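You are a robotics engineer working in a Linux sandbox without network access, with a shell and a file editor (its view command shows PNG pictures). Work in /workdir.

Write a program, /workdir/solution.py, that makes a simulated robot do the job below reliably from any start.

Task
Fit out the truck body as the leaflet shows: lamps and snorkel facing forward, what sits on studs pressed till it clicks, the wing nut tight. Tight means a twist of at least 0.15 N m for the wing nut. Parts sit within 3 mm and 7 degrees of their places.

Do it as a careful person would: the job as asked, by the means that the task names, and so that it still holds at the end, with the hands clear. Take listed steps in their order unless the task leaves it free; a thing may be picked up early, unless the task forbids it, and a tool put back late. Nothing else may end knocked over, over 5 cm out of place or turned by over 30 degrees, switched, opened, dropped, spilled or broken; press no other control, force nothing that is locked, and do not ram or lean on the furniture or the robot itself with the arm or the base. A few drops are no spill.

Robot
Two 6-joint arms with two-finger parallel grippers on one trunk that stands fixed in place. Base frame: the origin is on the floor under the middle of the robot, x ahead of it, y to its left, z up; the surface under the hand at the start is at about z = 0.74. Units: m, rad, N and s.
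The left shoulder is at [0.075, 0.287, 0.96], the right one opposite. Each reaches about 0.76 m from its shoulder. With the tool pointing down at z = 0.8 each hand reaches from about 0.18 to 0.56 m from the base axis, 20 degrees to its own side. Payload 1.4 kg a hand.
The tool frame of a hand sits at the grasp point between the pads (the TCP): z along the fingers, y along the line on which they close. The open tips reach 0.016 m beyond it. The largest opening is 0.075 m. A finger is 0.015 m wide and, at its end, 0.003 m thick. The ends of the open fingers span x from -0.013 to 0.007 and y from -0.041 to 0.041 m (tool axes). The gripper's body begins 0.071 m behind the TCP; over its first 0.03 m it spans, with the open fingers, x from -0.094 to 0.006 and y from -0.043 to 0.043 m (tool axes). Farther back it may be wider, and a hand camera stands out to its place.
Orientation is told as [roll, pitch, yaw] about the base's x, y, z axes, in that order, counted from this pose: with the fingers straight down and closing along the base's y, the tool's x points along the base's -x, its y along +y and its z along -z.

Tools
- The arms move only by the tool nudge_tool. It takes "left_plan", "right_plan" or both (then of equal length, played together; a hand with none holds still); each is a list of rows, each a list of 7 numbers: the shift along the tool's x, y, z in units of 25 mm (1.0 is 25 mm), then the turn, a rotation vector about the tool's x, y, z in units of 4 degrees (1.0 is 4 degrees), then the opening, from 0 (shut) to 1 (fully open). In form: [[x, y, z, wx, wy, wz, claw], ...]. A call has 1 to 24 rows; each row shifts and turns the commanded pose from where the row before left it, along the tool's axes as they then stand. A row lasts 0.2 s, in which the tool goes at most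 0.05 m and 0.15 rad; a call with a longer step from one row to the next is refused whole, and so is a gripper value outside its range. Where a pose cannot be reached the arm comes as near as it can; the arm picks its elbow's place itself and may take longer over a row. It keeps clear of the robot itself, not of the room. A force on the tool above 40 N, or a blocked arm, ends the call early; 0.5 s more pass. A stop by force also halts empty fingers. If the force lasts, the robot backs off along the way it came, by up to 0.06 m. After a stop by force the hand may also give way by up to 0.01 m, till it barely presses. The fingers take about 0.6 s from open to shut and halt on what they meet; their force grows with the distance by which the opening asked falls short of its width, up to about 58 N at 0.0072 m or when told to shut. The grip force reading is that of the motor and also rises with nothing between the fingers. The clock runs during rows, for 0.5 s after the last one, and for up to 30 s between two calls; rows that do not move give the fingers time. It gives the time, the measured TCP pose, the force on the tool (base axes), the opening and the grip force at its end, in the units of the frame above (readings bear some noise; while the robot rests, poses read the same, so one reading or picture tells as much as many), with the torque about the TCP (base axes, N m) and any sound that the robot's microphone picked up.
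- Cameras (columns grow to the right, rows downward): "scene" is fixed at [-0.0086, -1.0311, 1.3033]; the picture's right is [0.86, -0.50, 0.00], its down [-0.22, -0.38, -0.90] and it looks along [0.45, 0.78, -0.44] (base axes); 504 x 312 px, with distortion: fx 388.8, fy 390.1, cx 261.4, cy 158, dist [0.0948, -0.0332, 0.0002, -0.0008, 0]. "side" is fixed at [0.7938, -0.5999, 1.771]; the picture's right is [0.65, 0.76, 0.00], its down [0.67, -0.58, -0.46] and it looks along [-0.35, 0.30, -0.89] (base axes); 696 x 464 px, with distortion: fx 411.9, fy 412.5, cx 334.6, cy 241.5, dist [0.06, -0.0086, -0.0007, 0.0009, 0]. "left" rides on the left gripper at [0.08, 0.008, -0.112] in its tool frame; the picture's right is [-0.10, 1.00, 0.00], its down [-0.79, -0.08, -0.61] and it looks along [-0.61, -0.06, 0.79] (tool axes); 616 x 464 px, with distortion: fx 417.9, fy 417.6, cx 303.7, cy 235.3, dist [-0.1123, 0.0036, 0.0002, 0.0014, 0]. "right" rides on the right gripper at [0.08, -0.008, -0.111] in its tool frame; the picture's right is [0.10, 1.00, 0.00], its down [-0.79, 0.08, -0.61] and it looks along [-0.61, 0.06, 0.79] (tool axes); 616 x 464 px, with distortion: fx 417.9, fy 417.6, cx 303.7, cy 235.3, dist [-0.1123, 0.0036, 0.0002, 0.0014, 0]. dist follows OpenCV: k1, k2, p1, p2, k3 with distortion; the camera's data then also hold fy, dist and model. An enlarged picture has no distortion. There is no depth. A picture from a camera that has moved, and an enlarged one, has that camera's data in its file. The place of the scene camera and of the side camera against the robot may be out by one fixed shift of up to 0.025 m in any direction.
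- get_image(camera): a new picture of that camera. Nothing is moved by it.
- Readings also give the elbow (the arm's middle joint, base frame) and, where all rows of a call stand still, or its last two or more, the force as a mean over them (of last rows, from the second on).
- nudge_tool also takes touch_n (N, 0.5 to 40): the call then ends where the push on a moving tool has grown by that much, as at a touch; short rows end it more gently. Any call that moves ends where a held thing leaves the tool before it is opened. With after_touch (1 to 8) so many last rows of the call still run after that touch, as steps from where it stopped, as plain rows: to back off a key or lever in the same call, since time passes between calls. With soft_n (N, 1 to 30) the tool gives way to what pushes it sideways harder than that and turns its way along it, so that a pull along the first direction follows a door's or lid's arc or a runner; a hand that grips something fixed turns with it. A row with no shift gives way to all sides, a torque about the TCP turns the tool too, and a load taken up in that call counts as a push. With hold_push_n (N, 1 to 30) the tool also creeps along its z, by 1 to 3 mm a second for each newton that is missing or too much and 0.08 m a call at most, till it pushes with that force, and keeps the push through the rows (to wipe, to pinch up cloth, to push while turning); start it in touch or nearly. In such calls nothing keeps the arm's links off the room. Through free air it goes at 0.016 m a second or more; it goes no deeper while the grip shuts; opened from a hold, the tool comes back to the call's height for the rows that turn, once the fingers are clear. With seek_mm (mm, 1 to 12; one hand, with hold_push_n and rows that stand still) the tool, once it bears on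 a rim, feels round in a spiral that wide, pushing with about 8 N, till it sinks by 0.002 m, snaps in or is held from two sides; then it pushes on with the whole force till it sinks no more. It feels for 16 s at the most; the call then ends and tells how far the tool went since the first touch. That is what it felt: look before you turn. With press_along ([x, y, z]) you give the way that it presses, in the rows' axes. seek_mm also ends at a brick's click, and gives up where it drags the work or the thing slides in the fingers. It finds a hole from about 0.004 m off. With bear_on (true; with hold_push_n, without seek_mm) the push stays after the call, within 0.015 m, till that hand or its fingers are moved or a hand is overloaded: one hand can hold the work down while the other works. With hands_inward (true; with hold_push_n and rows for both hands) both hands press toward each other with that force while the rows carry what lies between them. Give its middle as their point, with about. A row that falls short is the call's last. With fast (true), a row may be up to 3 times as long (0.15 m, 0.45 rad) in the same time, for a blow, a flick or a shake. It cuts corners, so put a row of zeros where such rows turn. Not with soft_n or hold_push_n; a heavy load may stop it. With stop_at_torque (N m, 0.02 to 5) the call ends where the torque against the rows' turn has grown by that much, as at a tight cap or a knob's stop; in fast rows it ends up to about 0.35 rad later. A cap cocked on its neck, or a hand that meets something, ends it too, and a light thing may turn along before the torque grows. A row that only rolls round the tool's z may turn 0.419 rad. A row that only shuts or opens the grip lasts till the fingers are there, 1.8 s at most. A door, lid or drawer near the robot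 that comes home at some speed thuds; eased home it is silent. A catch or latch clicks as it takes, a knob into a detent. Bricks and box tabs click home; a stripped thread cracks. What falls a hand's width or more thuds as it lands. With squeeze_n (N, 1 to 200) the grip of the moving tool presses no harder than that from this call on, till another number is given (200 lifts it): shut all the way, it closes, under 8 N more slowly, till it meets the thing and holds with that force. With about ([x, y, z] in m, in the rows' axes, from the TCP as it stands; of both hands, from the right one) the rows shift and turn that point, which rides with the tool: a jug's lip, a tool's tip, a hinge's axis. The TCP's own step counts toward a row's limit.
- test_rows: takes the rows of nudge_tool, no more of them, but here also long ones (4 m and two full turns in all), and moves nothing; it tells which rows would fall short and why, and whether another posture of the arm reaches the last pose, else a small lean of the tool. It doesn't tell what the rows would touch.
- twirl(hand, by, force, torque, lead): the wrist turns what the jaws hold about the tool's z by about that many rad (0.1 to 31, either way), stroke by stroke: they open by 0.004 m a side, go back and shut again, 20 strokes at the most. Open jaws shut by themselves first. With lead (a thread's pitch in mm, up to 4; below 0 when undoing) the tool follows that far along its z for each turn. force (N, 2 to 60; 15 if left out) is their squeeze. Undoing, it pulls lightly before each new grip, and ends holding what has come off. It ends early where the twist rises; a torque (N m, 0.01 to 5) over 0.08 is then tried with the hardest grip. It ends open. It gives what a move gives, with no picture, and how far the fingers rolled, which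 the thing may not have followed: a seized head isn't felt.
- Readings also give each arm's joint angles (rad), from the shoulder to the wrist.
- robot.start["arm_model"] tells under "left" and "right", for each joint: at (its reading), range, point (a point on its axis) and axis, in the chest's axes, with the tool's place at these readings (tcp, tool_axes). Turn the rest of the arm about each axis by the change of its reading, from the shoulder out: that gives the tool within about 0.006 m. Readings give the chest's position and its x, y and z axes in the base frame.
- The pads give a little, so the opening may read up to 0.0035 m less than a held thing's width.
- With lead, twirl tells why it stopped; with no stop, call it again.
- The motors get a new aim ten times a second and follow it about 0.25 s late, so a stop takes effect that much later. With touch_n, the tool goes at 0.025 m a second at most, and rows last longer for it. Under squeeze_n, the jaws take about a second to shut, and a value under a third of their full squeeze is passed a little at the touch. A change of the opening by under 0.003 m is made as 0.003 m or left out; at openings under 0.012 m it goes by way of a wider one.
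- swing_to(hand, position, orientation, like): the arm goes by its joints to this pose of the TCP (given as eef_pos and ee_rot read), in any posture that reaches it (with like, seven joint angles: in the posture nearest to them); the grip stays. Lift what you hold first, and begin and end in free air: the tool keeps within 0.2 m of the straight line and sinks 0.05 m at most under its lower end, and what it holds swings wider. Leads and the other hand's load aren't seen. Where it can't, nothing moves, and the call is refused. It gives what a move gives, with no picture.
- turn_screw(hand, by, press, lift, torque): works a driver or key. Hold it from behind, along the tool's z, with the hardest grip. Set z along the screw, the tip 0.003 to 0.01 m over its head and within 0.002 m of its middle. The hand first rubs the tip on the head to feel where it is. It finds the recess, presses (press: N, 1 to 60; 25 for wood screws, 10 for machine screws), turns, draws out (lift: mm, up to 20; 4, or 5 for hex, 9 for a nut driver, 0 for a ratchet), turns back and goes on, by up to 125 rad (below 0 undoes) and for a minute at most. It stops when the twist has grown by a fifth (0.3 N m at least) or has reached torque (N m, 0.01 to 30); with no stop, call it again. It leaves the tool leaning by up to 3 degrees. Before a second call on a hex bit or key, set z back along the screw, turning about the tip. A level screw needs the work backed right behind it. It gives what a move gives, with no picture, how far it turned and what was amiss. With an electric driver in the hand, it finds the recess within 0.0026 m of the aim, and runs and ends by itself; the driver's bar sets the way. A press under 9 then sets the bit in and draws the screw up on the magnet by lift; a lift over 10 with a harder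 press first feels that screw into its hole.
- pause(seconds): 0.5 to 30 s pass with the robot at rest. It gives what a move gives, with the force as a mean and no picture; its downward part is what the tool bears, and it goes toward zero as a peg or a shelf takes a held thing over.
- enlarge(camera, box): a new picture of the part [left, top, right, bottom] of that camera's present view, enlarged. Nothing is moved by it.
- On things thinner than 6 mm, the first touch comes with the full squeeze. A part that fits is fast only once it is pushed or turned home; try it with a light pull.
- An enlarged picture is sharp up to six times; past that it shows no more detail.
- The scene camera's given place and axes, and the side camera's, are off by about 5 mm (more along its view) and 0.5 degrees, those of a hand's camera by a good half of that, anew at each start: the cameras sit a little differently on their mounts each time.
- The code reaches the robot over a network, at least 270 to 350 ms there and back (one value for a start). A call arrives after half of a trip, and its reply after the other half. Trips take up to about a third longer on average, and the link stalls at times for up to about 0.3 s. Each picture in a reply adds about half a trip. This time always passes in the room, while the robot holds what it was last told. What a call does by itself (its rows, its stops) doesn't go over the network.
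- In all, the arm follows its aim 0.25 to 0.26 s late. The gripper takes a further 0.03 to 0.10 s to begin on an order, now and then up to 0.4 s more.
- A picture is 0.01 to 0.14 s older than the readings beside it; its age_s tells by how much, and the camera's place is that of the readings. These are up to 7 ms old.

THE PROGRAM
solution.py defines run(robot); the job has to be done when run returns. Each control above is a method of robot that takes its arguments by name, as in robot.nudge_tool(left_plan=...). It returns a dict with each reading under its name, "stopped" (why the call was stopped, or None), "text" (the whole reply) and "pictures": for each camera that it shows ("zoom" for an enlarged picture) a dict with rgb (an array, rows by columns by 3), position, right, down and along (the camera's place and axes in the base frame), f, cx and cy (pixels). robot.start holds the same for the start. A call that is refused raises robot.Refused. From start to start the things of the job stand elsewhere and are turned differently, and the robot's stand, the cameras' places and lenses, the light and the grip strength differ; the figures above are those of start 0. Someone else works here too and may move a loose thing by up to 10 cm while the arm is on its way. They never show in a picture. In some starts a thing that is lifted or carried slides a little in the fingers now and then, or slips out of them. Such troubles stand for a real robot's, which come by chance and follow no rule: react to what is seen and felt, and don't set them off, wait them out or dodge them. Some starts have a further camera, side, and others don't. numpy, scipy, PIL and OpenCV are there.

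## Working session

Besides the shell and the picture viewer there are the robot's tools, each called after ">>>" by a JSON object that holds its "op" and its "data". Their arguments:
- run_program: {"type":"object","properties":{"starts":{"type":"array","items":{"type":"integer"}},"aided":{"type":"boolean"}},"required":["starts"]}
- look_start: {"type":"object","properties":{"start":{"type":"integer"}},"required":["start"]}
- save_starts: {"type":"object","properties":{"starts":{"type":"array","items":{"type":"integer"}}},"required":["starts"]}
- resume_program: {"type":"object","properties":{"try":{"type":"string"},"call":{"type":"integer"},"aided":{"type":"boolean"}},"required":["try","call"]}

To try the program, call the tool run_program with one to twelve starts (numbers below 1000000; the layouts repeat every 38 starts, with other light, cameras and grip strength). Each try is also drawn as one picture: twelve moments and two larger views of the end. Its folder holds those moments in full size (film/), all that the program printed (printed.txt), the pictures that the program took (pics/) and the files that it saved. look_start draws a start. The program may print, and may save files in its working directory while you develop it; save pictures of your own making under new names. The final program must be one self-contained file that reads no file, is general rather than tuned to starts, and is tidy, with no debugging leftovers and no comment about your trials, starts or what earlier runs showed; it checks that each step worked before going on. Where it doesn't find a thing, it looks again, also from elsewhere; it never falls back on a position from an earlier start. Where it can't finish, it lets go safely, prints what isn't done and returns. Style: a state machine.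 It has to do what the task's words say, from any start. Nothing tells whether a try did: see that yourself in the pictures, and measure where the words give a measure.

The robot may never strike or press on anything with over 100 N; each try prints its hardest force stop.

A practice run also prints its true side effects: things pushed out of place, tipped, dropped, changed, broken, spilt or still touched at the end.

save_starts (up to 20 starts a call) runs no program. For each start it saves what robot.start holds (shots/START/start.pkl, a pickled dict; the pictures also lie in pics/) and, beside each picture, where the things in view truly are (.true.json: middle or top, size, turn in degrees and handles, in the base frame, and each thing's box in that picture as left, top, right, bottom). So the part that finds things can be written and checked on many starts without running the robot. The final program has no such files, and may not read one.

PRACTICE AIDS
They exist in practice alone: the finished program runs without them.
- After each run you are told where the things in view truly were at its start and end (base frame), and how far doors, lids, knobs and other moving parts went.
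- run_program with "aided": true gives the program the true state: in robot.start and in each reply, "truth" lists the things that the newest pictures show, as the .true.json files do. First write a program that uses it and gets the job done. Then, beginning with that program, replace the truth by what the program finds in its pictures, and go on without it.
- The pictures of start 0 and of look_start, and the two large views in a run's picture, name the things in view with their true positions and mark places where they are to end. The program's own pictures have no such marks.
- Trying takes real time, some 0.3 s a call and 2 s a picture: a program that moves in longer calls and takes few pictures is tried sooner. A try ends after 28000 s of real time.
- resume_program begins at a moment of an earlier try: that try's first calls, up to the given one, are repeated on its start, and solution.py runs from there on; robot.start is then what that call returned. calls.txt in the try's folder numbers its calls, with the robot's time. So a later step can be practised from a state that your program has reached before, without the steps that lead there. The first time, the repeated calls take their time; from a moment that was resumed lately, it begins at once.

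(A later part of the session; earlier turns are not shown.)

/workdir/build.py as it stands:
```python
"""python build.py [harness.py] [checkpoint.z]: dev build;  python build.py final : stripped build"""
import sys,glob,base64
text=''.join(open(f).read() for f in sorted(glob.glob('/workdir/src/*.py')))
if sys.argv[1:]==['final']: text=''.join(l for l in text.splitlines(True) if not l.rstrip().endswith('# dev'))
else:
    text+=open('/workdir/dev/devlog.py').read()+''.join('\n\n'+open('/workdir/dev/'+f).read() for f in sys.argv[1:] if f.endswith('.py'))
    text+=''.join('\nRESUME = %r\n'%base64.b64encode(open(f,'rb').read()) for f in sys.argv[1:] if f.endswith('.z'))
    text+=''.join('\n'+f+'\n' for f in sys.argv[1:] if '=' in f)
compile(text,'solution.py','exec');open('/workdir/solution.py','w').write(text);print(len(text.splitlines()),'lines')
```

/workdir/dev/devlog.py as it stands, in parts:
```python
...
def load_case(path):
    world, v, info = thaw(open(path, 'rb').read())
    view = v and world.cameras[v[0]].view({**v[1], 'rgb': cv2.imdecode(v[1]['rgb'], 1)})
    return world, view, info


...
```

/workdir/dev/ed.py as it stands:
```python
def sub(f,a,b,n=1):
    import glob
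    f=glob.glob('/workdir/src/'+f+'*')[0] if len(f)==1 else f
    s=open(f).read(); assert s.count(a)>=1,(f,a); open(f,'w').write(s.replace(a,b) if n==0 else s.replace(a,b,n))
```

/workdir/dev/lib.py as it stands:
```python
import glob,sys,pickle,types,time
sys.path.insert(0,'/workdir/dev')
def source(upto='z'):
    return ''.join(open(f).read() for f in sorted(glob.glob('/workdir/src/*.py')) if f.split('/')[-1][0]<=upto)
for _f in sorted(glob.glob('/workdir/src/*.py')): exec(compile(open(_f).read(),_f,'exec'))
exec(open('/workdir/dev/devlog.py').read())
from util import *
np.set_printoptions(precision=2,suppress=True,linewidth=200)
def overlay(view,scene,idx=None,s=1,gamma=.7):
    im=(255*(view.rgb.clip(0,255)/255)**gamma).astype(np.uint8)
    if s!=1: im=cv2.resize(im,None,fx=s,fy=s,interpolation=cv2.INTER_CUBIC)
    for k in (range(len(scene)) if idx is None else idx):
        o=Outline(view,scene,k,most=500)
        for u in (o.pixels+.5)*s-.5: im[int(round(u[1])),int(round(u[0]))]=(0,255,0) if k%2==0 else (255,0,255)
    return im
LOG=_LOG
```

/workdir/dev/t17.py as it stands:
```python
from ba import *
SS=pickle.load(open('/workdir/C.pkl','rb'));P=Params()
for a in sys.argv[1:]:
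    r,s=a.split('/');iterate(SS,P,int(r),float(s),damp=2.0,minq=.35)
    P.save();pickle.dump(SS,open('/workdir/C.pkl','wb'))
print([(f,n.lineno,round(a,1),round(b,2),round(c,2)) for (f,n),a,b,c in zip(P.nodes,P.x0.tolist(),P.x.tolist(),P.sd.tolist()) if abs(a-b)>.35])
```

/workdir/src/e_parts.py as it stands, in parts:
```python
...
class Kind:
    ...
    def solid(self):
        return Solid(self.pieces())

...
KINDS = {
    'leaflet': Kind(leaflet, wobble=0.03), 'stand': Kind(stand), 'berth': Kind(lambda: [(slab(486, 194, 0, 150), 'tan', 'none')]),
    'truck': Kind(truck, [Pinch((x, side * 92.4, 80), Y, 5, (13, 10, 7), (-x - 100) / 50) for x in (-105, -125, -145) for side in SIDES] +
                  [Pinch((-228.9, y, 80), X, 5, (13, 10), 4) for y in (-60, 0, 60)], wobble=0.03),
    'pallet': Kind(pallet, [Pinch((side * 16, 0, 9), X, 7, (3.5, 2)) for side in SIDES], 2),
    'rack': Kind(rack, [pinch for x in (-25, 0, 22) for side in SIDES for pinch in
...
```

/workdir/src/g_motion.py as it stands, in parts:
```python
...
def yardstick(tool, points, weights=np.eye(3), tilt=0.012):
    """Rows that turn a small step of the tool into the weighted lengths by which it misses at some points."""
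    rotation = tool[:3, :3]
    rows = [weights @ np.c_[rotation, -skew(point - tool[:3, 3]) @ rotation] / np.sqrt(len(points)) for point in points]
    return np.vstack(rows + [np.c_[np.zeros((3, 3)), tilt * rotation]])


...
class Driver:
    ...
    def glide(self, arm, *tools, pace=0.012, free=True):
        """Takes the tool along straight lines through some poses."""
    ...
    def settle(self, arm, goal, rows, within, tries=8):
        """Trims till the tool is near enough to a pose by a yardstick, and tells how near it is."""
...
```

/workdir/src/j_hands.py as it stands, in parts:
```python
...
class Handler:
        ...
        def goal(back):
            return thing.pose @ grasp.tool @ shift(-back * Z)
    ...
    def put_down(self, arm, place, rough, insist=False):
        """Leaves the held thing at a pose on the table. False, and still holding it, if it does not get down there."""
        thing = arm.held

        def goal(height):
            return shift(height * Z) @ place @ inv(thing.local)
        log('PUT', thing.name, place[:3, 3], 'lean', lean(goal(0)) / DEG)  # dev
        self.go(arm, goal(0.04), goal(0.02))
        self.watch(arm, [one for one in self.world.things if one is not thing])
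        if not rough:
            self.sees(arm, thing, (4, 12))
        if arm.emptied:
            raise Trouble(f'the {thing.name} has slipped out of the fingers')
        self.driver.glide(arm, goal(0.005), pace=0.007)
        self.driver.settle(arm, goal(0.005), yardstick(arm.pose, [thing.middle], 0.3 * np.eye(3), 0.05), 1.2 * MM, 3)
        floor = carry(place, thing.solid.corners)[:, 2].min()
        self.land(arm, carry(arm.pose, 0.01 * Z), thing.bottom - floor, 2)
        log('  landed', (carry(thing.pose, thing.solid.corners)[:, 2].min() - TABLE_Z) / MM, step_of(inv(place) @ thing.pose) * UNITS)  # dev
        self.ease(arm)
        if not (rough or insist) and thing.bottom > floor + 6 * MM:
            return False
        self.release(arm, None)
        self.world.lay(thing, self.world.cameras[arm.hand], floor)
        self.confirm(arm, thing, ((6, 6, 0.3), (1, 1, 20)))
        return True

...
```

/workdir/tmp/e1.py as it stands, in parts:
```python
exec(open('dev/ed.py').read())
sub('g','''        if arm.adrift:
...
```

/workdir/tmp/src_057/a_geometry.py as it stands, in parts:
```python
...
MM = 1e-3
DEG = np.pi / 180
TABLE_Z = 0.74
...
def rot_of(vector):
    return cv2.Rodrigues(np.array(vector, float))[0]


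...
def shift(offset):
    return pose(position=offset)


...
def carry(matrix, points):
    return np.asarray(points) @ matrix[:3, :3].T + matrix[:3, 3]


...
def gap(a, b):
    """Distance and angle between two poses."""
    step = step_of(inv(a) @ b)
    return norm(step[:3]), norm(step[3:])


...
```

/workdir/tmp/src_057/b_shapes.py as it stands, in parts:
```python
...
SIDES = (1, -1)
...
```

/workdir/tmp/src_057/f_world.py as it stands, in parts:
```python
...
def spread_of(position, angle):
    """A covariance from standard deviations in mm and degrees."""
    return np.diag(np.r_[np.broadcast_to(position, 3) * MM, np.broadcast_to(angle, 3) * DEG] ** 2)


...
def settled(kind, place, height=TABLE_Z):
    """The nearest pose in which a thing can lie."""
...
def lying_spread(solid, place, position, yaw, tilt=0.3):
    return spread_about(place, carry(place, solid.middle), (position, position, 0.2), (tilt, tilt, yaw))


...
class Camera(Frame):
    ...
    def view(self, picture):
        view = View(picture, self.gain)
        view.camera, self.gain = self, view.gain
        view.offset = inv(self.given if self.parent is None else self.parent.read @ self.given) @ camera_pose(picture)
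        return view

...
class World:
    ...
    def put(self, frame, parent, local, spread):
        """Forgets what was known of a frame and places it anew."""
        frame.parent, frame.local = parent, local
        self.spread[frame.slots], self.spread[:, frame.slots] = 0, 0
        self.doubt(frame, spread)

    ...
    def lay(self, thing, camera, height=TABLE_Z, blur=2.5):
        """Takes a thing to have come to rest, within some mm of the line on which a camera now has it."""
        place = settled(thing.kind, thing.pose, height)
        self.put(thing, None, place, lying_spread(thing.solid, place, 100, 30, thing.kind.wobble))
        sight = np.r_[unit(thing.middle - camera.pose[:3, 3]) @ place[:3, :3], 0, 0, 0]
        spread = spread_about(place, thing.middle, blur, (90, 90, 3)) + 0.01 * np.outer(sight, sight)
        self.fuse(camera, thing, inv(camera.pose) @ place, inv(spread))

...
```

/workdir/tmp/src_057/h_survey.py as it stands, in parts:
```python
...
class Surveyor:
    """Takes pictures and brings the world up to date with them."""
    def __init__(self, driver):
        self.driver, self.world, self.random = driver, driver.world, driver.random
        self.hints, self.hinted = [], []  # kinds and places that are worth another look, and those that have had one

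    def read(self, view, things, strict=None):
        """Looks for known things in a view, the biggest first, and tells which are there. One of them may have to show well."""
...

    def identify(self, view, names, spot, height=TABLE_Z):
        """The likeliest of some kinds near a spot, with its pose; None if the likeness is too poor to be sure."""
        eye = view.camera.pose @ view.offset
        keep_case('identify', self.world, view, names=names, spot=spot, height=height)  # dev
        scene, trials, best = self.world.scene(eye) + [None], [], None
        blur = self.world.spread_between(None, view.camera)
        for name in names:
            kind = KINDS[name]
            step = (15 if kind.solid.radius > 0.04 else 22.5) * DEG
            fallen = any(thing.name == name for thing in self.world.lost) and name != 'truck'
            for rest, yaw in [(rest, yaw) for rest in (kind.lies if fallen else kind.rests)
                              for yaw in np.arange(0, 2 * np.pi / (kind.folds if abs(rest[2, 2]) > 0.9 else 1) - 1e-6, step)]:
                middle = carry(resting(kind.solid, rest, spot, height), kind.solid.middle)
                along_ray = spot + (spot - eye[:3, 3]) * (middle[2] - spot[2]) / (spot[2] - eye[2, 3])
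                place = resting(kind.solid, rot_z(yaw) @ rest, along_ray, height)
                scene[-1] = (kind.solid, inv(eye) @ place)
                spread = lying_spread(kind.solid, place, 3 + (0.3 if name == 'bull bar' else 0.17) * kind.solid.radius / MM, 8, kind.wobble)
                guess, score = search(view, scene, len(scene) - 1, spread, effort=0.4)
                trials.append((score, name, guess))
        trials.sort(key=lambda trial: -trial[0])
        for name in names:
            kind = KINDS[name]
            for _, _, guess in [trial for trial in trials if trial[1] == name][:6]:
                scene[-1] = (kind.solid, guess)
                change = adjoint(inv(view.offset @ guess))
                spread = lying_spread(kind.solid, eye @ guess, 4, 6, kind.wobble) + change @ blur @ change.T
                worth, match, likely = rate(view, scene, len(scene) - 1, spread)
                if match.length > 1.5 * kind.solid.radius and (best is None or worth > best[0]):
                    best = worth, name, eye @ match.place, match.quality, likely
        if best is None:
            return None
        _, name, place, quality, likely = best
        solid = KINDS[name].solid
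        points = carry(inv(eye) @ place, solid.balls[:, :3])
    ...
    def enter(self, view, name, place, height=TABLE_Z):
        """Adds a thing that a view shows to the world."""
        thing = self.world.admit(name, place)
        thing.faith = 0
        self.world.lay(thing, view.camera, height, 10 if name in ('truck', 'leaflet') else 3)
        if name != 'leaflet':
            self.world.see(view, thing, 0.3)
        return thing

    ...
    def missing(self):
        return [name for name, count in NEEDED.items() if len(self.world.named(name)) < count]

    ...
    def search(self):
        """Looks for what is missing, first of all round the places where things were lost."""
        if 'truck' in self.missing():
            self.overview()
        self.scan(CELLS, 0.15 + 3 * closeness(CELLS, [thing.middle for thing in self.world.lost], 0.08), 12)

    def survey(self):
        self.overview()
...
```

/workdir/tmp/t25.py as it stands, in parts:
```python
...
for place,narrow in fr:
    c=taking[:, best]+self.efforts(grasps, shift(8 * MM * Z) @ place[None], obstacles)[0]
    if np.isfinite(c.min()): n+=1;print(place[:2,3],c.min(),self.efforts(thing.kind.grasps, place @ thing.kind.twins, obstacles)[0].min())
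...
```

```bash
cd /workdir && sed -n '1,/^class Arm/p' src/f_world.py | grep -v '^$'; sed -n '/^class World/,$p' src/f_world.py | grep -v '^$'
```

```text
# ---------------------------------------------------------------- what is where: one Kalman filter over arms, cameras and things
def jaw(side, width):
    return [((corners + width / 2 / MM * Y) * (1, side, 1), paint, edges) for corners, paint, edges in finger()]
PALM, FINGERS = Shape(palm()), [Shape(jaw(side, 0)) for side in SIDES]
def spread_of(position, angle):
    """A covariance from standard deviations in mm and degrees."""
    return np.diag(np.r_[np.broadcast_to(position, 3) * MM, np.broadcast_to(angle, 3) * DEG] ** 2)
def spread_about(place, point, position, angle):
    """The same for turns about a point and along the world's axes, told in the axes of a pose."""
    change = adjoint(inv(place) @ shift(point))
    return change @ spread_of(position, angle) @ change.T
def resting(solid, rotation, spot, height=TABLE_Z):
    """The pose in which a solid lies on a level top with its middle over a spot."""
    bottom = (rotation[..., 2, :] @ solid.corners.T).min(-1, keepdims=True)
    return poses(rotation, np.concatenate([spot[..., :2] - (rotation @ solid.middle)[..., :2], height - bottom], -1))
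def settled(kind, place, height=TABLE_Z):
    """The nearest pose in which a thing can lie."""
    options = [(rest, place @ twin) for rest in kind.lies for twin in kind.twins]
    rest, turned = max(options, key=lambda option: option[0][2] @ option[1][2, :3])
    turn = turned[:3, :3] @ rest.T
    rotation = rot_z(np.arctan2(turn[1, 0] - turn[0, 1], turn[0, 0] + turn[1, 1])) @ rest @ turned[:3, :3].T @ place[:3, :3]
    return resting(kind.solid, rotation, carry(place, kind.solid.middle), height)
def lying_spread(solid, place, position, yaw, tilt=0.3):
    return spread_about(place, carry(place, solid.middle), (position, position, 0.2), (tilt, tilt, yaw))
class Frame:
    """An uncertain pose that rides on a parent: an arm, another frame, or the world (None)."""
    def __init__(self, world, parent, local, spread):
        self.parent, self.local, self.slots = parent, local, world.claim(self, spread)
    def correct(self, step):
        self.local = self.local @ pose_of(step)
    @property
    def pose(self):
        return self.local if self.parent is None else self.parent.pose @ self.local
    def slopes(self, size):
        slopes = np.zeros((6, size)) if self.parent is None else adjoint(inv(self.local)) @ self.parent.slopes(size)
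        slopes[:, self.slots] += np.eye(6)
        return slopes
class Thing(Frame):
    def __init__(self, world, name, local):
        super().__init__(world, None, local, spread_of(100, 30))
        self.name, self.kind, self.solid = name, KINDS[name], KINDS[name].solid
        self.home, self.faith = local, 0  # how much speaks for its facing the way it is thought to
        world.things.append(self)
    @property
    def middle(self):
        return carry(self.pose, self.solid.middle)
    @property
    def bottom(self):
        return carry(self.pose, self.solid.corners)[:, 2].min()
    @property
    def foot(self):
        return self.kind.feet(self.pose).mean(0)
    def misfit(self, seat):
        """How far the worst of its pegs is beside and above its place at a pose, and by what angle it leans."""
        misses = self.kind.feet(self.pose) - self.kind.feet(seat)
        return norm(misses[:, :2], axis=1).max(), misses[:, 2].max(), np.arccos(np.clip(self.pose[2, 2], -1, 1))
    def rides_on(self, frame):
        return self is frame or self.parent is frame or (isinstance(self.parent, Thing) and self.parent.rides_on(frame))
class Camera(Frame):
    def __init__(self, world, name, picture, arm):
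        self.name, self.gain, self.lens = name, None, {key: picture[key] for key in ('f', 'cx', 'cy')}
        self.size = np.array(np.shape(picture['rgb'])[1::-1])
        self.given = camera_pose(picture) if arm is None else inv(arm.read) @ camera_pose(picture)
        super().__init__(world, arm, self.given, spread_of(16, 0.6) if arm is None else spread_of(2.5, 0.3))
    def view(self, picture):
        view = View(picture, self.gain)
        view.camera, self.gain = self, view.gain
        view.offset = inv(self.given if self.parent is None else self.parent.read @ self.given) @ camera_pose(picture)
        return view
    def pixels(self, points):
        return points[..., :2] / np.maximum(points[..., 2:], 1e-3) * self.lens['f'] + (self.lens['cx'], self.lens['cy'])
class Arm:
class World:
    def __init__(self, start):
        self.spread, self.owners, self.things, self.lost = np.zeros((0, 0)), [], [], []
        self.arms = {hand: Arm(self, hand, start) for hand in HANDS}
        self.cameras = {name: Camera(self, name, picture, self.arms.get(name)) for name, picture in start['pictures'].items()}
        self.grid, self.span = None, np.zeros((2, 2))
    def claim(self, owner, spread):
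        first = len(self.spread)
        self.spread = block_diag(self.spread, spread)
        self.owners.append(owner)
        return slice(first, len(self.spread))
    def note(self, reply):
        for arm in self.arms.values():
            kept, rest = np.exp(-arm.note(reply) / 0.6), slice(arm.slots.stop - 6, arm.slots.stop)
            arm.errors[-6:] *= kept
            self.spread[rest] *= kept
            self.spread[:, rest] *= kept
            self.spread[rest, rest] += (1 - kept ** 2) * np.diag(arm.DOUBTS[-6:] ** 2)
    def doubt(self, frame, spread):
        self.spread[frame.slots, frame.slots] += spread
    def put(self, frame, parent, local, spread):
        """Forgets what was known of a frame and places it anew."""
        frame.parent, frame.local = parent, local
        self.spread[frame.slots], self.spread[:, frame.slots] = 0, 0
        self.doubt(frame, spread)
    def relabel(self, thing, twin):
        """Turns a thing's axes to others in which it is the same."""
        change, thing.local = adjoint(inv(twin)), thing.local @ twin
        self.spread[thing.slots] = change @ self.spread[thing.slots]
        self.spread[:, thing.slots] = self.spread[:, thing.slots] @ change.T
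    def lay(self, thing, camera, height=TABLE_Z, blur=2.5):
        """Takes a thing to have come to rest, within some mm of the line on which a camera now has it."""
        place = settled(thing.kind, thing.pose, height)
        self.put(thing, None, place, lying_spread(thing.solid, place, 100, 30, thing.kind.wobble))
        sight = np.r_[unit(thing.middle - camera.pose[:3, 3]) @ place[:3, :3], 0, 0, 0]
        spread = spread_about(place, thing.middle, blur, (90, 90, 3)) + 0.01 * np.outer(sight, sight)
        self.fuse(camera, thing, inv(camera.pose) @ place, inv(spread))
    def lose(self, thing):
        """Leaves a thing, and what rides on it, out of account till it is found again."""
        self.hand_over(thing, None)
        self.lost += [one for one in self.things if one.rides_on(thing)]
        self.things = [one for one in self.things if one not in self.lost]
    def admit(self, name, place):
        """A thing that has been found, for the first time or again."""
        known = [thing for thing in self.lost if thing.name == name and thing.parent is None]
        if not known:
            return Thing(self, name, place)
        known[0].local = place
        self.things += [one for one in self.lost if one.rides_on(known[0])]
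        self.lost = [one for one in self.lost if one not in self.things]
        return known[0]
    def between(self, base, frame):
        """The pose of a frame in another, and its slopes with all that is uncertain."""
        size = len(self.spread)
        if base is None:
            return frame.pose, frame.slopes(size)
        place = inv(base.pose) @ frame.pose
        return place, frame.slopes(size) - adjoint(inv(place)) @ base.slopes(size)
    def spread_between(self, base, frame):
        slopes = self.between(base, frame)[1]
        return slopes @ self.spread @ slopes.T
    def hand_over(self, frame, parent):
        """Lets a frame ride on another parent from now on."""
        frame.local, slopes = self.between(parent, frame)
        frame.parent = parent
        self.spread[frame.slots] = slopes @ self.spread
        self.spread[:, frame.slots] = self.spread @ slopes.T
    def fuse(self, base, frame, measured, information, pull=np.zeros(6)):
        """Takes in a measurement of a frame's pose in another."""
        total = np.zeros(len(self.spread))
        for _ in range(3):
            place, slopes = self.between(base, frame)
            shared = self.spread @ slopes.T
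            gain = shared @ inv(np.eye(6) + information @ slopes @ shared)
            step = gain @ (information @ (slopes @ total - step_of(inv(measured) @ place)) + pull) - total
            total += step
            for owner in self.owners:
                owner.correct(step[owner.slots])
        self.spread -= gain @ information @ shared.T
        self.spread = (self.spread + self.spread.T) / 2
    def obstacles(self, *left_out):
        things = self.things + [thing for thing in self.lost if thing.name == 'truck' or thing.parent is not None]
        solids = [(thing.solid, thing.pose) for thing in things if not any(thing.rides_on(frame) for frame in left_out)]
        return solids + [STAND]
    def named(self, name):
        return [thing for thing in self.things if thing.name == name]
    def table(self):
        """The table's axes, and the corners of a part of it that is sure: where its grid showed or things stood, and to both sides of the leaflet."""
        axes = self.grid.pose if self.grid else np.eye(4)
        feet = [carry(inv(axes) @ thing.home, thing.solid.corners[(thing.solid.corners @ thing.home[2, :3]).argsort()[:8]]) for thing in self.things]
        sides = [carry(inv(axes), leaflet.middle) + 0.56 * side * Y for leaflet in self.named('leaflet') for side in SIDES]
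        sure = np.vstack([np.vstack(feet + sides)[:, :2], self.span])
        return axes, sure.min(0), sure.max(0)
    def inland(self, points):
        """How far within that part some points are."""
        axes, low, high = self.table()
        flat = carry(inv(axes), points)[..., :2]
        return np.minimum(flat - low, high - flat).min(-1)
    # -------- pictures
    def scene(self, eye):
        """The things, then each hand's palm and two fingers, then the robot's stand, as a camera at this pose has them."""
        scene = [(thing.solid, thing.pose) for thing in self.things]
        for arm in self.arms.values():
            tool = arm.pose
            scene += [(PALM, tool)] + [(shape, tool @ shift(side * Y * arm.width / 2)) for shape, side in zip(FINGERS, SIDES)]
        return [(shape, inv(eye) @ place) for shape, place in scene] + [(KINDS['stand'].solid, inv(eye))]
    def expose(self, view):
        """Evens out the camera's exposure by the paints that the view should show."""
        eye = view.camera.pose @ view.offset
        pixels = view.size * (np.indices((24, 24)).reshape(2, -1).T + 0.5) / 24
        rays = view.rays(pixels)
        _, which, _, paint, _ = cast(self.scene(eye), rays)
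        spots = on_plane(inv(eye) @ shift(TABLE_Z * Z), rays)[:, :2]
        known = np.where(which < 0, (np.abs(spots - (0.5, -0.1)) < (0.25, 0.55)).all(1), which < len(self.things))
        weights = known / PAINT_SPREADS[paint, 0] ** 2 * np.where(PAINT_TONES[paint, 0] > 5, 1, 0.2)
        if known.sum() > 40:
            ratios = (np.exp(PAINT_TONES[paint, 0]) - 42) / (view.colours(pixels).sum(1) + 3)
            order = ratios.argsort()
            view.brighten(np.clip(ratios[order[np.searchsorted(weights[order].cumsum(), 0.4 * weights.sum())]], 0.5, 1.5))
            view.factor = ratios[order[np.searchsorted(weights[order].cumsum(), 0.4 * weights.sum())]]  # dev
    def accept(self, view, frame, match, floor, offset=np.eye(4)):
        """Fuses a match in a view, allowing for the faults of the model."""
        soften, change = inv(np.eye(6) + match.information @ floor), adjoint(inv(offset))
        self.fuse(view.camera, frame, view.offset @ match.place @ inv(offset),
                  change.T @ soften @ match.information @ change, change.T @ soften @ match.pull)
    def see_grid(self, view):
        eye, floor = view.camera.pose @ view.offset, spread_of(0.2, 0.03)
        if self.grid is None:
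            match = GridMatch(view, inv(eye) @ shift((0.45, 0, TABLE_Z)), spread_of((300, 300, 15), (4, 4, 30)), self.scene(eye))
            if match.quality < 0.5 or match.length < 100:
                return False
            found = eye @ match.place
            self.grid = Frame(self, None, pose(rot_z(vector_of(found[:3, :3])[2]), (*found[:2, 3], TABLE_Z)), spread_of((100, 100, 0), (0, 0, 20)))
        else:
            spread = self.spread_between(view.camera, self.grid) + spread_of(0.5, 0.1)
            match = GridMatch(view, inv(eye) @ self.grid.pose, spread, self.scene(eye))
            log('   grid', view.camera.name, match.quality, match.length, getattr(match, 'surprise', 0))  # dev
            if match.quality < 0.5 or match.length < 80 or match.surprise > 35:
                return False
            if max(spread[0, 0], spread[1, 1]) > (0.2 * PITCH) ** 2:  # one line may be taken for the next
                floor = spread_of((500, 500, 0.2), 0.03)
            else:
                self.span = np.sort(np.vstack([self.span, 0.98 * match.span]), 0)[[0, -1]]
        self.accept(view, self.grid, match, floor)
        return True
    def see_fingers(self, view):
        """Sets a hand's camera right against the fingers that it shows, if they are wide open."""
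        arm, floor = view.camera.parent, spread_of(0.3, 0.3)
        if arm.width < 0.04 or arm.held is not None:
            return
        jaws = Shape([piece for side in SIDES for piece in jaw(side, arm.width)])
        scene = [(shape, inv(view.camera.local @ view.offset)) for shape in (jaws, PALM)]
        spread = self.spread_between(view.camera, arm) + 4 * floor
        match = Match(view, scene, 0, spread, search(view, scene, 0, spread)[0])
        log('   finger', arm.hand, match.quality, match.length, match.surprise, (carry(view.camera.local @ view.offset @ match.place, 0.016 * Z) - 0.016 * Z) / MM)  # dev
        if match.quality > 0.55:
            self.accept(view, arm, match, floor)
    def see(self, view, thing, least=0.45):
        """Looks for a thing where it should be: True if it is there, False if not, None if it is out of sight."""
        scene, index = self.scene(view.camera.pose @ view.offset), self.things.index(thing)
        outline = Outline(view, scene, index, 150)
        if len(outline) < 12:
            return None
        middle = outline.points.mean(0)
        flaw = 0.25 * MM / norm(outline.points.std(0))  # by this share the part of it that is in view may differ from its model
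        sight = np.r_[middle - inv(scene[index][1])[:3, 3], 0, 0, 0]
        floor = spread_about(np.eye(4), middle, 0.15, np.hypot(0.05, flaw / DEG)) + flaw ** 2 * np.outer(sight, sight)
        spread = self.spread_between(view.camera, thing) + floor
        slopes = outline.slopes(view, scene[index][1])[1]
        wide = np.einsum('ni,ij,nj->n', slopes, spread, slopes).mean() > 2.5 ** 2
        guesses = [None] + ([search(view, scene, index, spread)[0]] if wide else [])
        match = max((Match(view, scene, index, spread, guess) for guess in guesses), key=lambda match: match.quality - 0.005 * match.surprise)
        log('   see', view.camera.name, thing.name, 'wide' * int(wide), match.quality, match.length / MM, match.surprise, step_of(inv(scene[index][1]) @ match.place) * UNITS)  # dev
        if match.length < min(1.2 * thing.solid.radius, 0.1):
            return None
        if match.quality < least or match.surprise > 30:
            return False
        self.accept(view, thing, match, floor)
        return True
```

```bash
cd /workdir && export OMP_NUM_THREADS=1 && cat > tmp/e2.py <<'E'
exec(open('dev/ed.py').read())
sub('i','shift(8 * MM * Z) @ place[None]','shift(0.012 * Z) @ place[None]')
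sub('j','''        self.driver.glide(arm, goal(0.005), pace=0.007)
        self.driver.settle(arm, goal(0.005), yardstick(''','''        self.driver.glide(arm, goal(0.005 + 0.004 * rough), pace=0.007)
        self.driver.settle(arm, goal(0.005 + 0.004 * rough), yardstick(''')
sub('h','''        self.hints, self.hinted = [], []  # kinds and places that are worth another look, and those that have had one
''','''        self.hints, self.hinted = [], []  # kinds and places that are worth another look, and those that have had one
        self.overdue = collections.Counter()  # how many searches in a row have missed each kind
''')
sub('h','''    def identify(self, view, names, spot, height=TABLE_Z):''','''    def attitudes(self, name):
        """The ways in which a kind of thing may lie, and by how many degrees it may lean from them: more ways the longer it has been lost."""
        kind = KINDS[name]
        if name == 'truck' or not any(thing.name == name for thing in self.world.lost):
            return kind.rests, kind.wobble
        if self.overdue[name] < 2:
            return kind.lies, kind.wobble
        return [rot_of(axis * side * 30 * DEG) @ lie for lie in kind.lies for axis in (X, Y) for side in SIDES] + kind.lies, 10

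    def identify(self, view, names, spot, height=TABLE_Z):''')
sub('h','''            kind = KINDS[name]
            step = (15 if kind.solid.radius > 0.04 else 22.5) * DEG
            fallen = any(thing.name == name for thing in self.world.lost) and name != 'truck'
            for rest, yaw in [(rest, yaw) for rest in (kind.lies if fallen else kind.rests)
                              for yaw in np.arange(0, 2 * np.pi / (kind.folds if abs(rest[2, 2]) > 0.9 else 1) - 1e-6, step)]:
''','''            kind, (rests, wobble) = KINDS[name], self.attitudes(name)
            step = (15 if kind.solid.radius > 0.04 else 22.5) * DEG
            for rest, yaw in [(rest, yaw) for rest in rests for yaw in np.arange(0, 2 * np.pi / (kind.folds if abs(rest[2, 2]) > 0.9 else 1) - 1e-6, step)]:
''')
sub('h','kind.solid.radius / MM, 8, kind.wobble)','kind.solid.radius / MM, 8, wobble)')
sub('h','lying_spread(kind.solid, eye @ guess, 4, 6, kind.wobble)','lying_spread(kind.solid, eye @ guess, 4, 6, self.attitudes(name)[1])')
sub('h','''        self.world.lay(thing, view.camera, height, 10 if name in ('truck', 'leaflet') else 3)
''','''        if self.overdue.pop(name, 0) > 1 and gap(place, settled(thing.kind, place, height))[1] > 6 * DEG:
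            self.world.put(thing, None, place, spread_of(5, 5))
        else:
            self.world.lay(thing, view.camera, height, 10 if name in ('truck', 'leaflet') else 3)
''')
sub('h','''self.world.lost], 0.08), 12)
''','''self.world.lost], 0.08), 12)
        self.overdue.update(self.missing())
''')
E
python tmp/e2.py && python build.py && cat tmp/t17.py | head -30; grep -n "identify" runs/057_start87/log.txt | tail -22 | cut -c1-200; ls runs/057_start87 | grep identify | tail -3; grep -n "def keep_case" -A8 harness.py dev/*.py | head -30
```

```text
3340 lines
import re,glob,collections,numpy as np,sys
acc=collections.defaultdict(list)
for f in sorted(glob.glob('runs/05[3-9]_*/log.txt')+glob.glob('runs/06*/log.txt')):
    L=open(f).read().splitlines()
    for i,l in enumerate(L):
        m=re.match(r"\s*([\d.]+)\s+identify (\w+) \(.*?\) \[.*?\] (.+) q ([\d.]+) l ([-\d.]+) shown ([\d.]+) room ([-\d.]+) \[(.*)\]",l)
        if not m: continue
        nxt=[x for x in L[i+1:i+3] if f' see {m[2]} {m[3]} ' in x]
        if nxt and m[3]!='truck':
            q2=float(re.search(r' (?:wide)? (\d\.\d+) ',nxt[0])[1])
            acc[m[3]].append((float(m[4]),q2,f[5:-8],m[1]))
for n,v in acc.items():
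    v.sort();print(n,len(v),'q pct',np.percentile([a[0] for a in v],(10,25,50)).round(2),'low:',' '.join(f'{a[0]}({a[2][4:]}@{a[3][:-2]})' for a in v if a[0]<.68))
2377:2622.1   identify right ('bull bar',) [0.55 -0.60 0.76] bull bar q 0.08 l 0.01 shown 0.55 room 40.00 [0.43 -0.65 0.81]
2380:2622.1   identify right ('bull bar',) [0.28 -0.68 0.76] bull bar q 0.38 l 0.37 shown 0.81 room -8.57 [0.28 -0.63 0.75]
2392:2635.5   identify left ('bull bar',) [0.52 0.38 0.76] bull bar q 0.41 l 0.09 shown 0.60 room 40.00 [0.54 0.36 0.78]
2395:2635.5   identify left ('bull bar',) [0.48 0.55 0.76] bull bar q 0.40 l 1.01 shown 0.95 room 40.00 [0.49 0.55 0.81]
2400:2635.5   identify left ('bull bar',) [0.22 0.22 0.76] bull bar q 0.46 l 0.11 shown 0.70 room 22.56 [0.30 0.28 0.81]
2410:2647.2   identify right ('bull bar',) [0.70 -0.34 0.76] bull bar q 0.54 l 0.85 shown 0.53 room -5.88 [0.73 -0.35 0.81]
2428:2658.7   identify right ('board',) [0.20 -0.06 0.76] board q 0.55 l 2.03 shown 0.81 room -2.55 [0.20 -0.05 0.74]
2431:2658.7   identify right ('bull bar',) [0.61 -0.07 0.76] bull bar q 0.35 l 0.49 shown 1.00 room 20.50 [0.64 -0.06 0.78]
2434:2658.7   identify right ('bull bar',) [0.16 0.05 0.76] bull bar q 0.27 l 0.67 shown 0.60 room 38.34 [0.15 0.11 0.75]
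2437:2658.7   identify right ('bull bar',) [0.65 -0.18 0.76] bull bar q 0.33 l 0.48 shown 0.55 room -37.99 [0.69 -0.23 0.78]
2440:2658.7   identify right ('bull bar',) [0.16 -0.08 0.76] bull bar q 0.27 l 0.60 shown 1.00 room 2.10 [0.17 -0.07 0.78]
2451:2672.2   identify left ('bull bar',) [0.60 0.34 0.76] bull bar q 0.39 l 0.03 shown 0.95 room 40.00 [0.63 0.35 0.81]
2454:2672.2   identify left ('bull bar',) [0.65 0.55 0.76] bull bar q 0.40 l 0.62 shown 1.00 room 40.00 [0.57 0.55 0.81]
2457:2672.2   identify left ('bull bar',) [0.28 0.55 0.76] bull bar q 0.49 l 0.94 shown 1.00 room 40.00 [0.23 0.55 0.78]
2460:2672.2   identify left ('bull bar',) [0.34 0.38 0.76] bull bar q 0.45 l 0.15 shown 0.76 room 1.09 [0.34 0.39 0.78]
2470:2684.7   identify right ('bull bar',) [0.65 -0.15 0.76] bull bar q 0.41 l 0.21 shown 0.59 room -6.88 [0.67 -0.10 0.75]
2473:2684.7   identify right ('bull bar',) [0.80 -0.39 0.76] bull bar q 0.32 l 0.85 shown 0.55 room -7.67 [0.69 -0.29 0.78]
2484:2693.6   identify right ('bull bar',) [0.29 -0.57 0.76] bull bar q 0.42 l 0.43 shown 0.86 room -8.27 [0.28 -0.62 0.75]
2487:2693.6   identify right ('bull bar',) [0.61 -0.59 0.76] bull bar q 0.30 l 0.16 shown 0.92 room 40.00 [0.61 -0.58 0.81]
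2490:2693.6   identify right ('bull bar',) [0.27 -0.67 0.76] bull bar q 0.46 l 0.46 shown 0.86 room -8.38 [0.28 -0.62 0.75]
2493:2693.6   identify right ('bull bar',) [0.46 -0.53 0.76] bull bar q 0.42 l 0.28 shown 0.80 room 40.00 [0.54 -0.59 0.78]
2496:2693.6   identify right ('bull bar',) [0.49 -0.55 0.76] bull bar q 0.23 l 0.14 shown 0.85 room 40.00 [0.50 -0.60 0.81]
c158_identify.z
c159_identify.z
c160_identify.z
dev/devlog.py:80:def keep_case(tag, world, view=None, **info):
dev/devlog.py-81-    if not _LOG.get('cases', True): return
dev/devlog.py-82-    _LOG['case'] = _LOG.get('case', 0) + 1
dev/devlog.py-83-    v = view and (view.camera.name, {**view.picture, 'rgb': cv2.imencode('.jpg', np.ascontiguousarray(view.picture['rgb']), [1, 97])[1]})
dev/devlog.py-84-    open(f"c{_LOG['case']:03d}_{tag}.z", 'wb').write(freeze((world, v, info)))
dev/devlog.py-85-    log('   case', _LOG['case'])
dev/devlog.py-86-
dev/devlog.py-87-
dev/devlog.py-88-def load_case(path):grep: harness.py: No such file or directory
```

```bash
cd /workdir && export OMP_NUM_THREADS=1 && sed -n 88,100p dev/devlog.py; grep -B1 "identify.*bull bar.*\[0.2[0-9] -0.6" runs/057_start87/log.txt | grep case | awk '{print $3}' | tr '\n' ' '; cat > tmp/t26.py <<'E'
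import sys,re
exec(open('/workdir/dev/lib.py').read())
np.set_printoptions(precision=3,suppress=True,linewidth=200)
import os;os.chdir('/workdir/tmp');LOG['file']=open('/dev/null','w');LOG['cases']=False
for n in sys.argv[2:]:
    world,view,info=load_case(f'/workdir/runs/{sys.argv[1]}/c{int(n):03d}_identify.z')
    for od in (0,2):
        S=Surveyor(types.SimpleNamespace(world=world,random=None))
        for name in info['names']: S.overdue[name]=od
        t=time.process_time();r=S.identify(view,**info)
        name,place,q,l,shown,room=LOG['identify']
        print(n,od,r is not None,name,f'q {q:.2f} l {l:.2f} shown {shown:.2f} room {room/MM:.1f}',carry(place,KINDS[name].solid.middle),place[2,:3],f'{time.process_time()-t:.0f}s')
E
python tmp/t26.py 057_start87 $(grep -B1 "identify.*bull bar.*\[0.2[0-9] -0.6" runs/057_start87/log.txt | grep case | awk '{print $3}' | head -7); grep "bull bar" runs/057_start87/log.txt | grep TRUE | tail -2
```

```text
def load_case(path):
    world, v, info = thaw(open(path, 'rb').read())
    view = v and world.cameras[v[0]].view({**v[1], 'rgb': cv2.imdecode(v[1]['rgb'], 1)})
    return world, view, info


class Counted:
    """The robot, with its calls counted."""
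    def __init__(self, robot): self.robot, self.start, self.Refused, self.count = robot, robot.start, robot.Refused, 0
    def __getattr__(self, name):
        def call(**arguments):
            self.count += 1; r = getattr(self.robot, name)(**arguments); _LOG['t'] = r.get('time_s', _LOG['t']); _LOG['truth'] = r.get('truth', _LOG.get('truth')); return r
        return call
38 40 49 72 81 87 98 99 120 121 122 123 135 137 156 158 38 0 False bull bar q 0.43 l 0.37 shown 0.73 room -8.8 [ 0.283 -0.624  0.748] [-0.995  0.004 -0.102] 1s
38 2 False bull bar q 0.62 l 0.35 shown 0.81 room -5.4 [ 0.28  -0.585  0.799] [0.216 0.914 0.343] 4s
40 0 False bull bar q 0.43 l 0.48 shown 0.81 room -8.9 [ 0.282 -0.624  0.748] [-0.995 -0.002 -0.102] 1s
40 2 False bull bar q 0.64 l 0.59 shown 0.81 room -10.0 [ 0.282 -0.623  0.747] [-0.904 -0.072  0.421] 5s
49 0 False bull bar q 0.40 l 0.27 shown 0.47 room -8.8 [ 0.274 -0.629  0.748] [-0.995 -0.002 -0.103] 1s
49 2 False bull bar q 0.40 l 0.27 shown 0.47 room -8.8 [ 0.274 -0.629  0.748] [-0.995 -0.002 -0.103] 5s
72 0 False bull bar q 0.39 l 0.26 shown 0.79 room -8.6 [ 0.274 -0.629  0.748] [-0.994  0.005 -0.107] 1s
72 2 False bull bar q 0.61 l 0.36 shown 0.98 room -0.2 [ 0.281 -0.606  0.774] [-0.851  0.101  0.516] 5s
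81 0 False bull bar q 0.46 l 0.38 shown 0.81 room -9.3 [ 0.279 -0.625  0.748] [-0.995  0.002 -0.096] 1s
81 2 False bull bar q 0.55 l 0.29 shown 0.85 room -2.9 [ 0.284 -0.597  0.776] [0.187 0.717 0.672] 5s
87 0 False bull bar q 0.49 l 0.34 shown 0.82 room -9.3 [ 0.28  -0.627  0.748] [-0.995 -0.    -0.097] 2s
87 2 False bull bar q 0.53 l 0.44 shown 0.98 room -0.6 [ 0.28  -0.579  0.802] [0.061 0.89  0.452] 4s
98 0 False bull bar q 0.37 l 0.48 shown 0.83 room -9.2 [ 0.29  -0.62   0.748] [-0.995 -0.009 -0.101] 1s
98 2 False bull bar q 0.60 l 0.56 shown 0.97 room -2.6 [ 0.278 -0.614  0.764] [-0.925 -0.004  0.381] 4s
```

```bash
cd /workdir && export OMP_NUM_THREADS=1 && (FAILS=6 python dev/dry.py 5 11 29 > tmp/d1.txt 2>&1 &) ; FAILS=6 python dev/dry.py 5 33 35; sleep 20; cat tmp/d1.txt; python build.py 'FAILS=14' 'WALL=85' && rm -rf tmp/src_058 && cp -r src tmp/src_058
```

```text
33 OK  17 84s t3292 puts 29 P lamp 5.3 [ 0.6  -0.11]->[ 0.38 -0.16] tow*3 stroke150/0
35 OK  17 72s t2496 puts 17 P lamp 99 [ 0.47 -0.05]->[ 0.42 -0.12] rescue:lamp tow*2 lax11*4 stroke180/6
11 OK  17 76s t2643 puts 20  fuel can 99 [ 0.54 -0.14]->[ 0.42 -0.2 ] tow*2 rescue:board rescue:fuel can stroke180/6
29 OK  17 79s t3043 puts 26 P nut 99 [ 0.5  -0.23]->[ 0.42 -0.24] rescue:board tow*2 arms lax11 rescue:nut stroke180/6
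3344 lines
```

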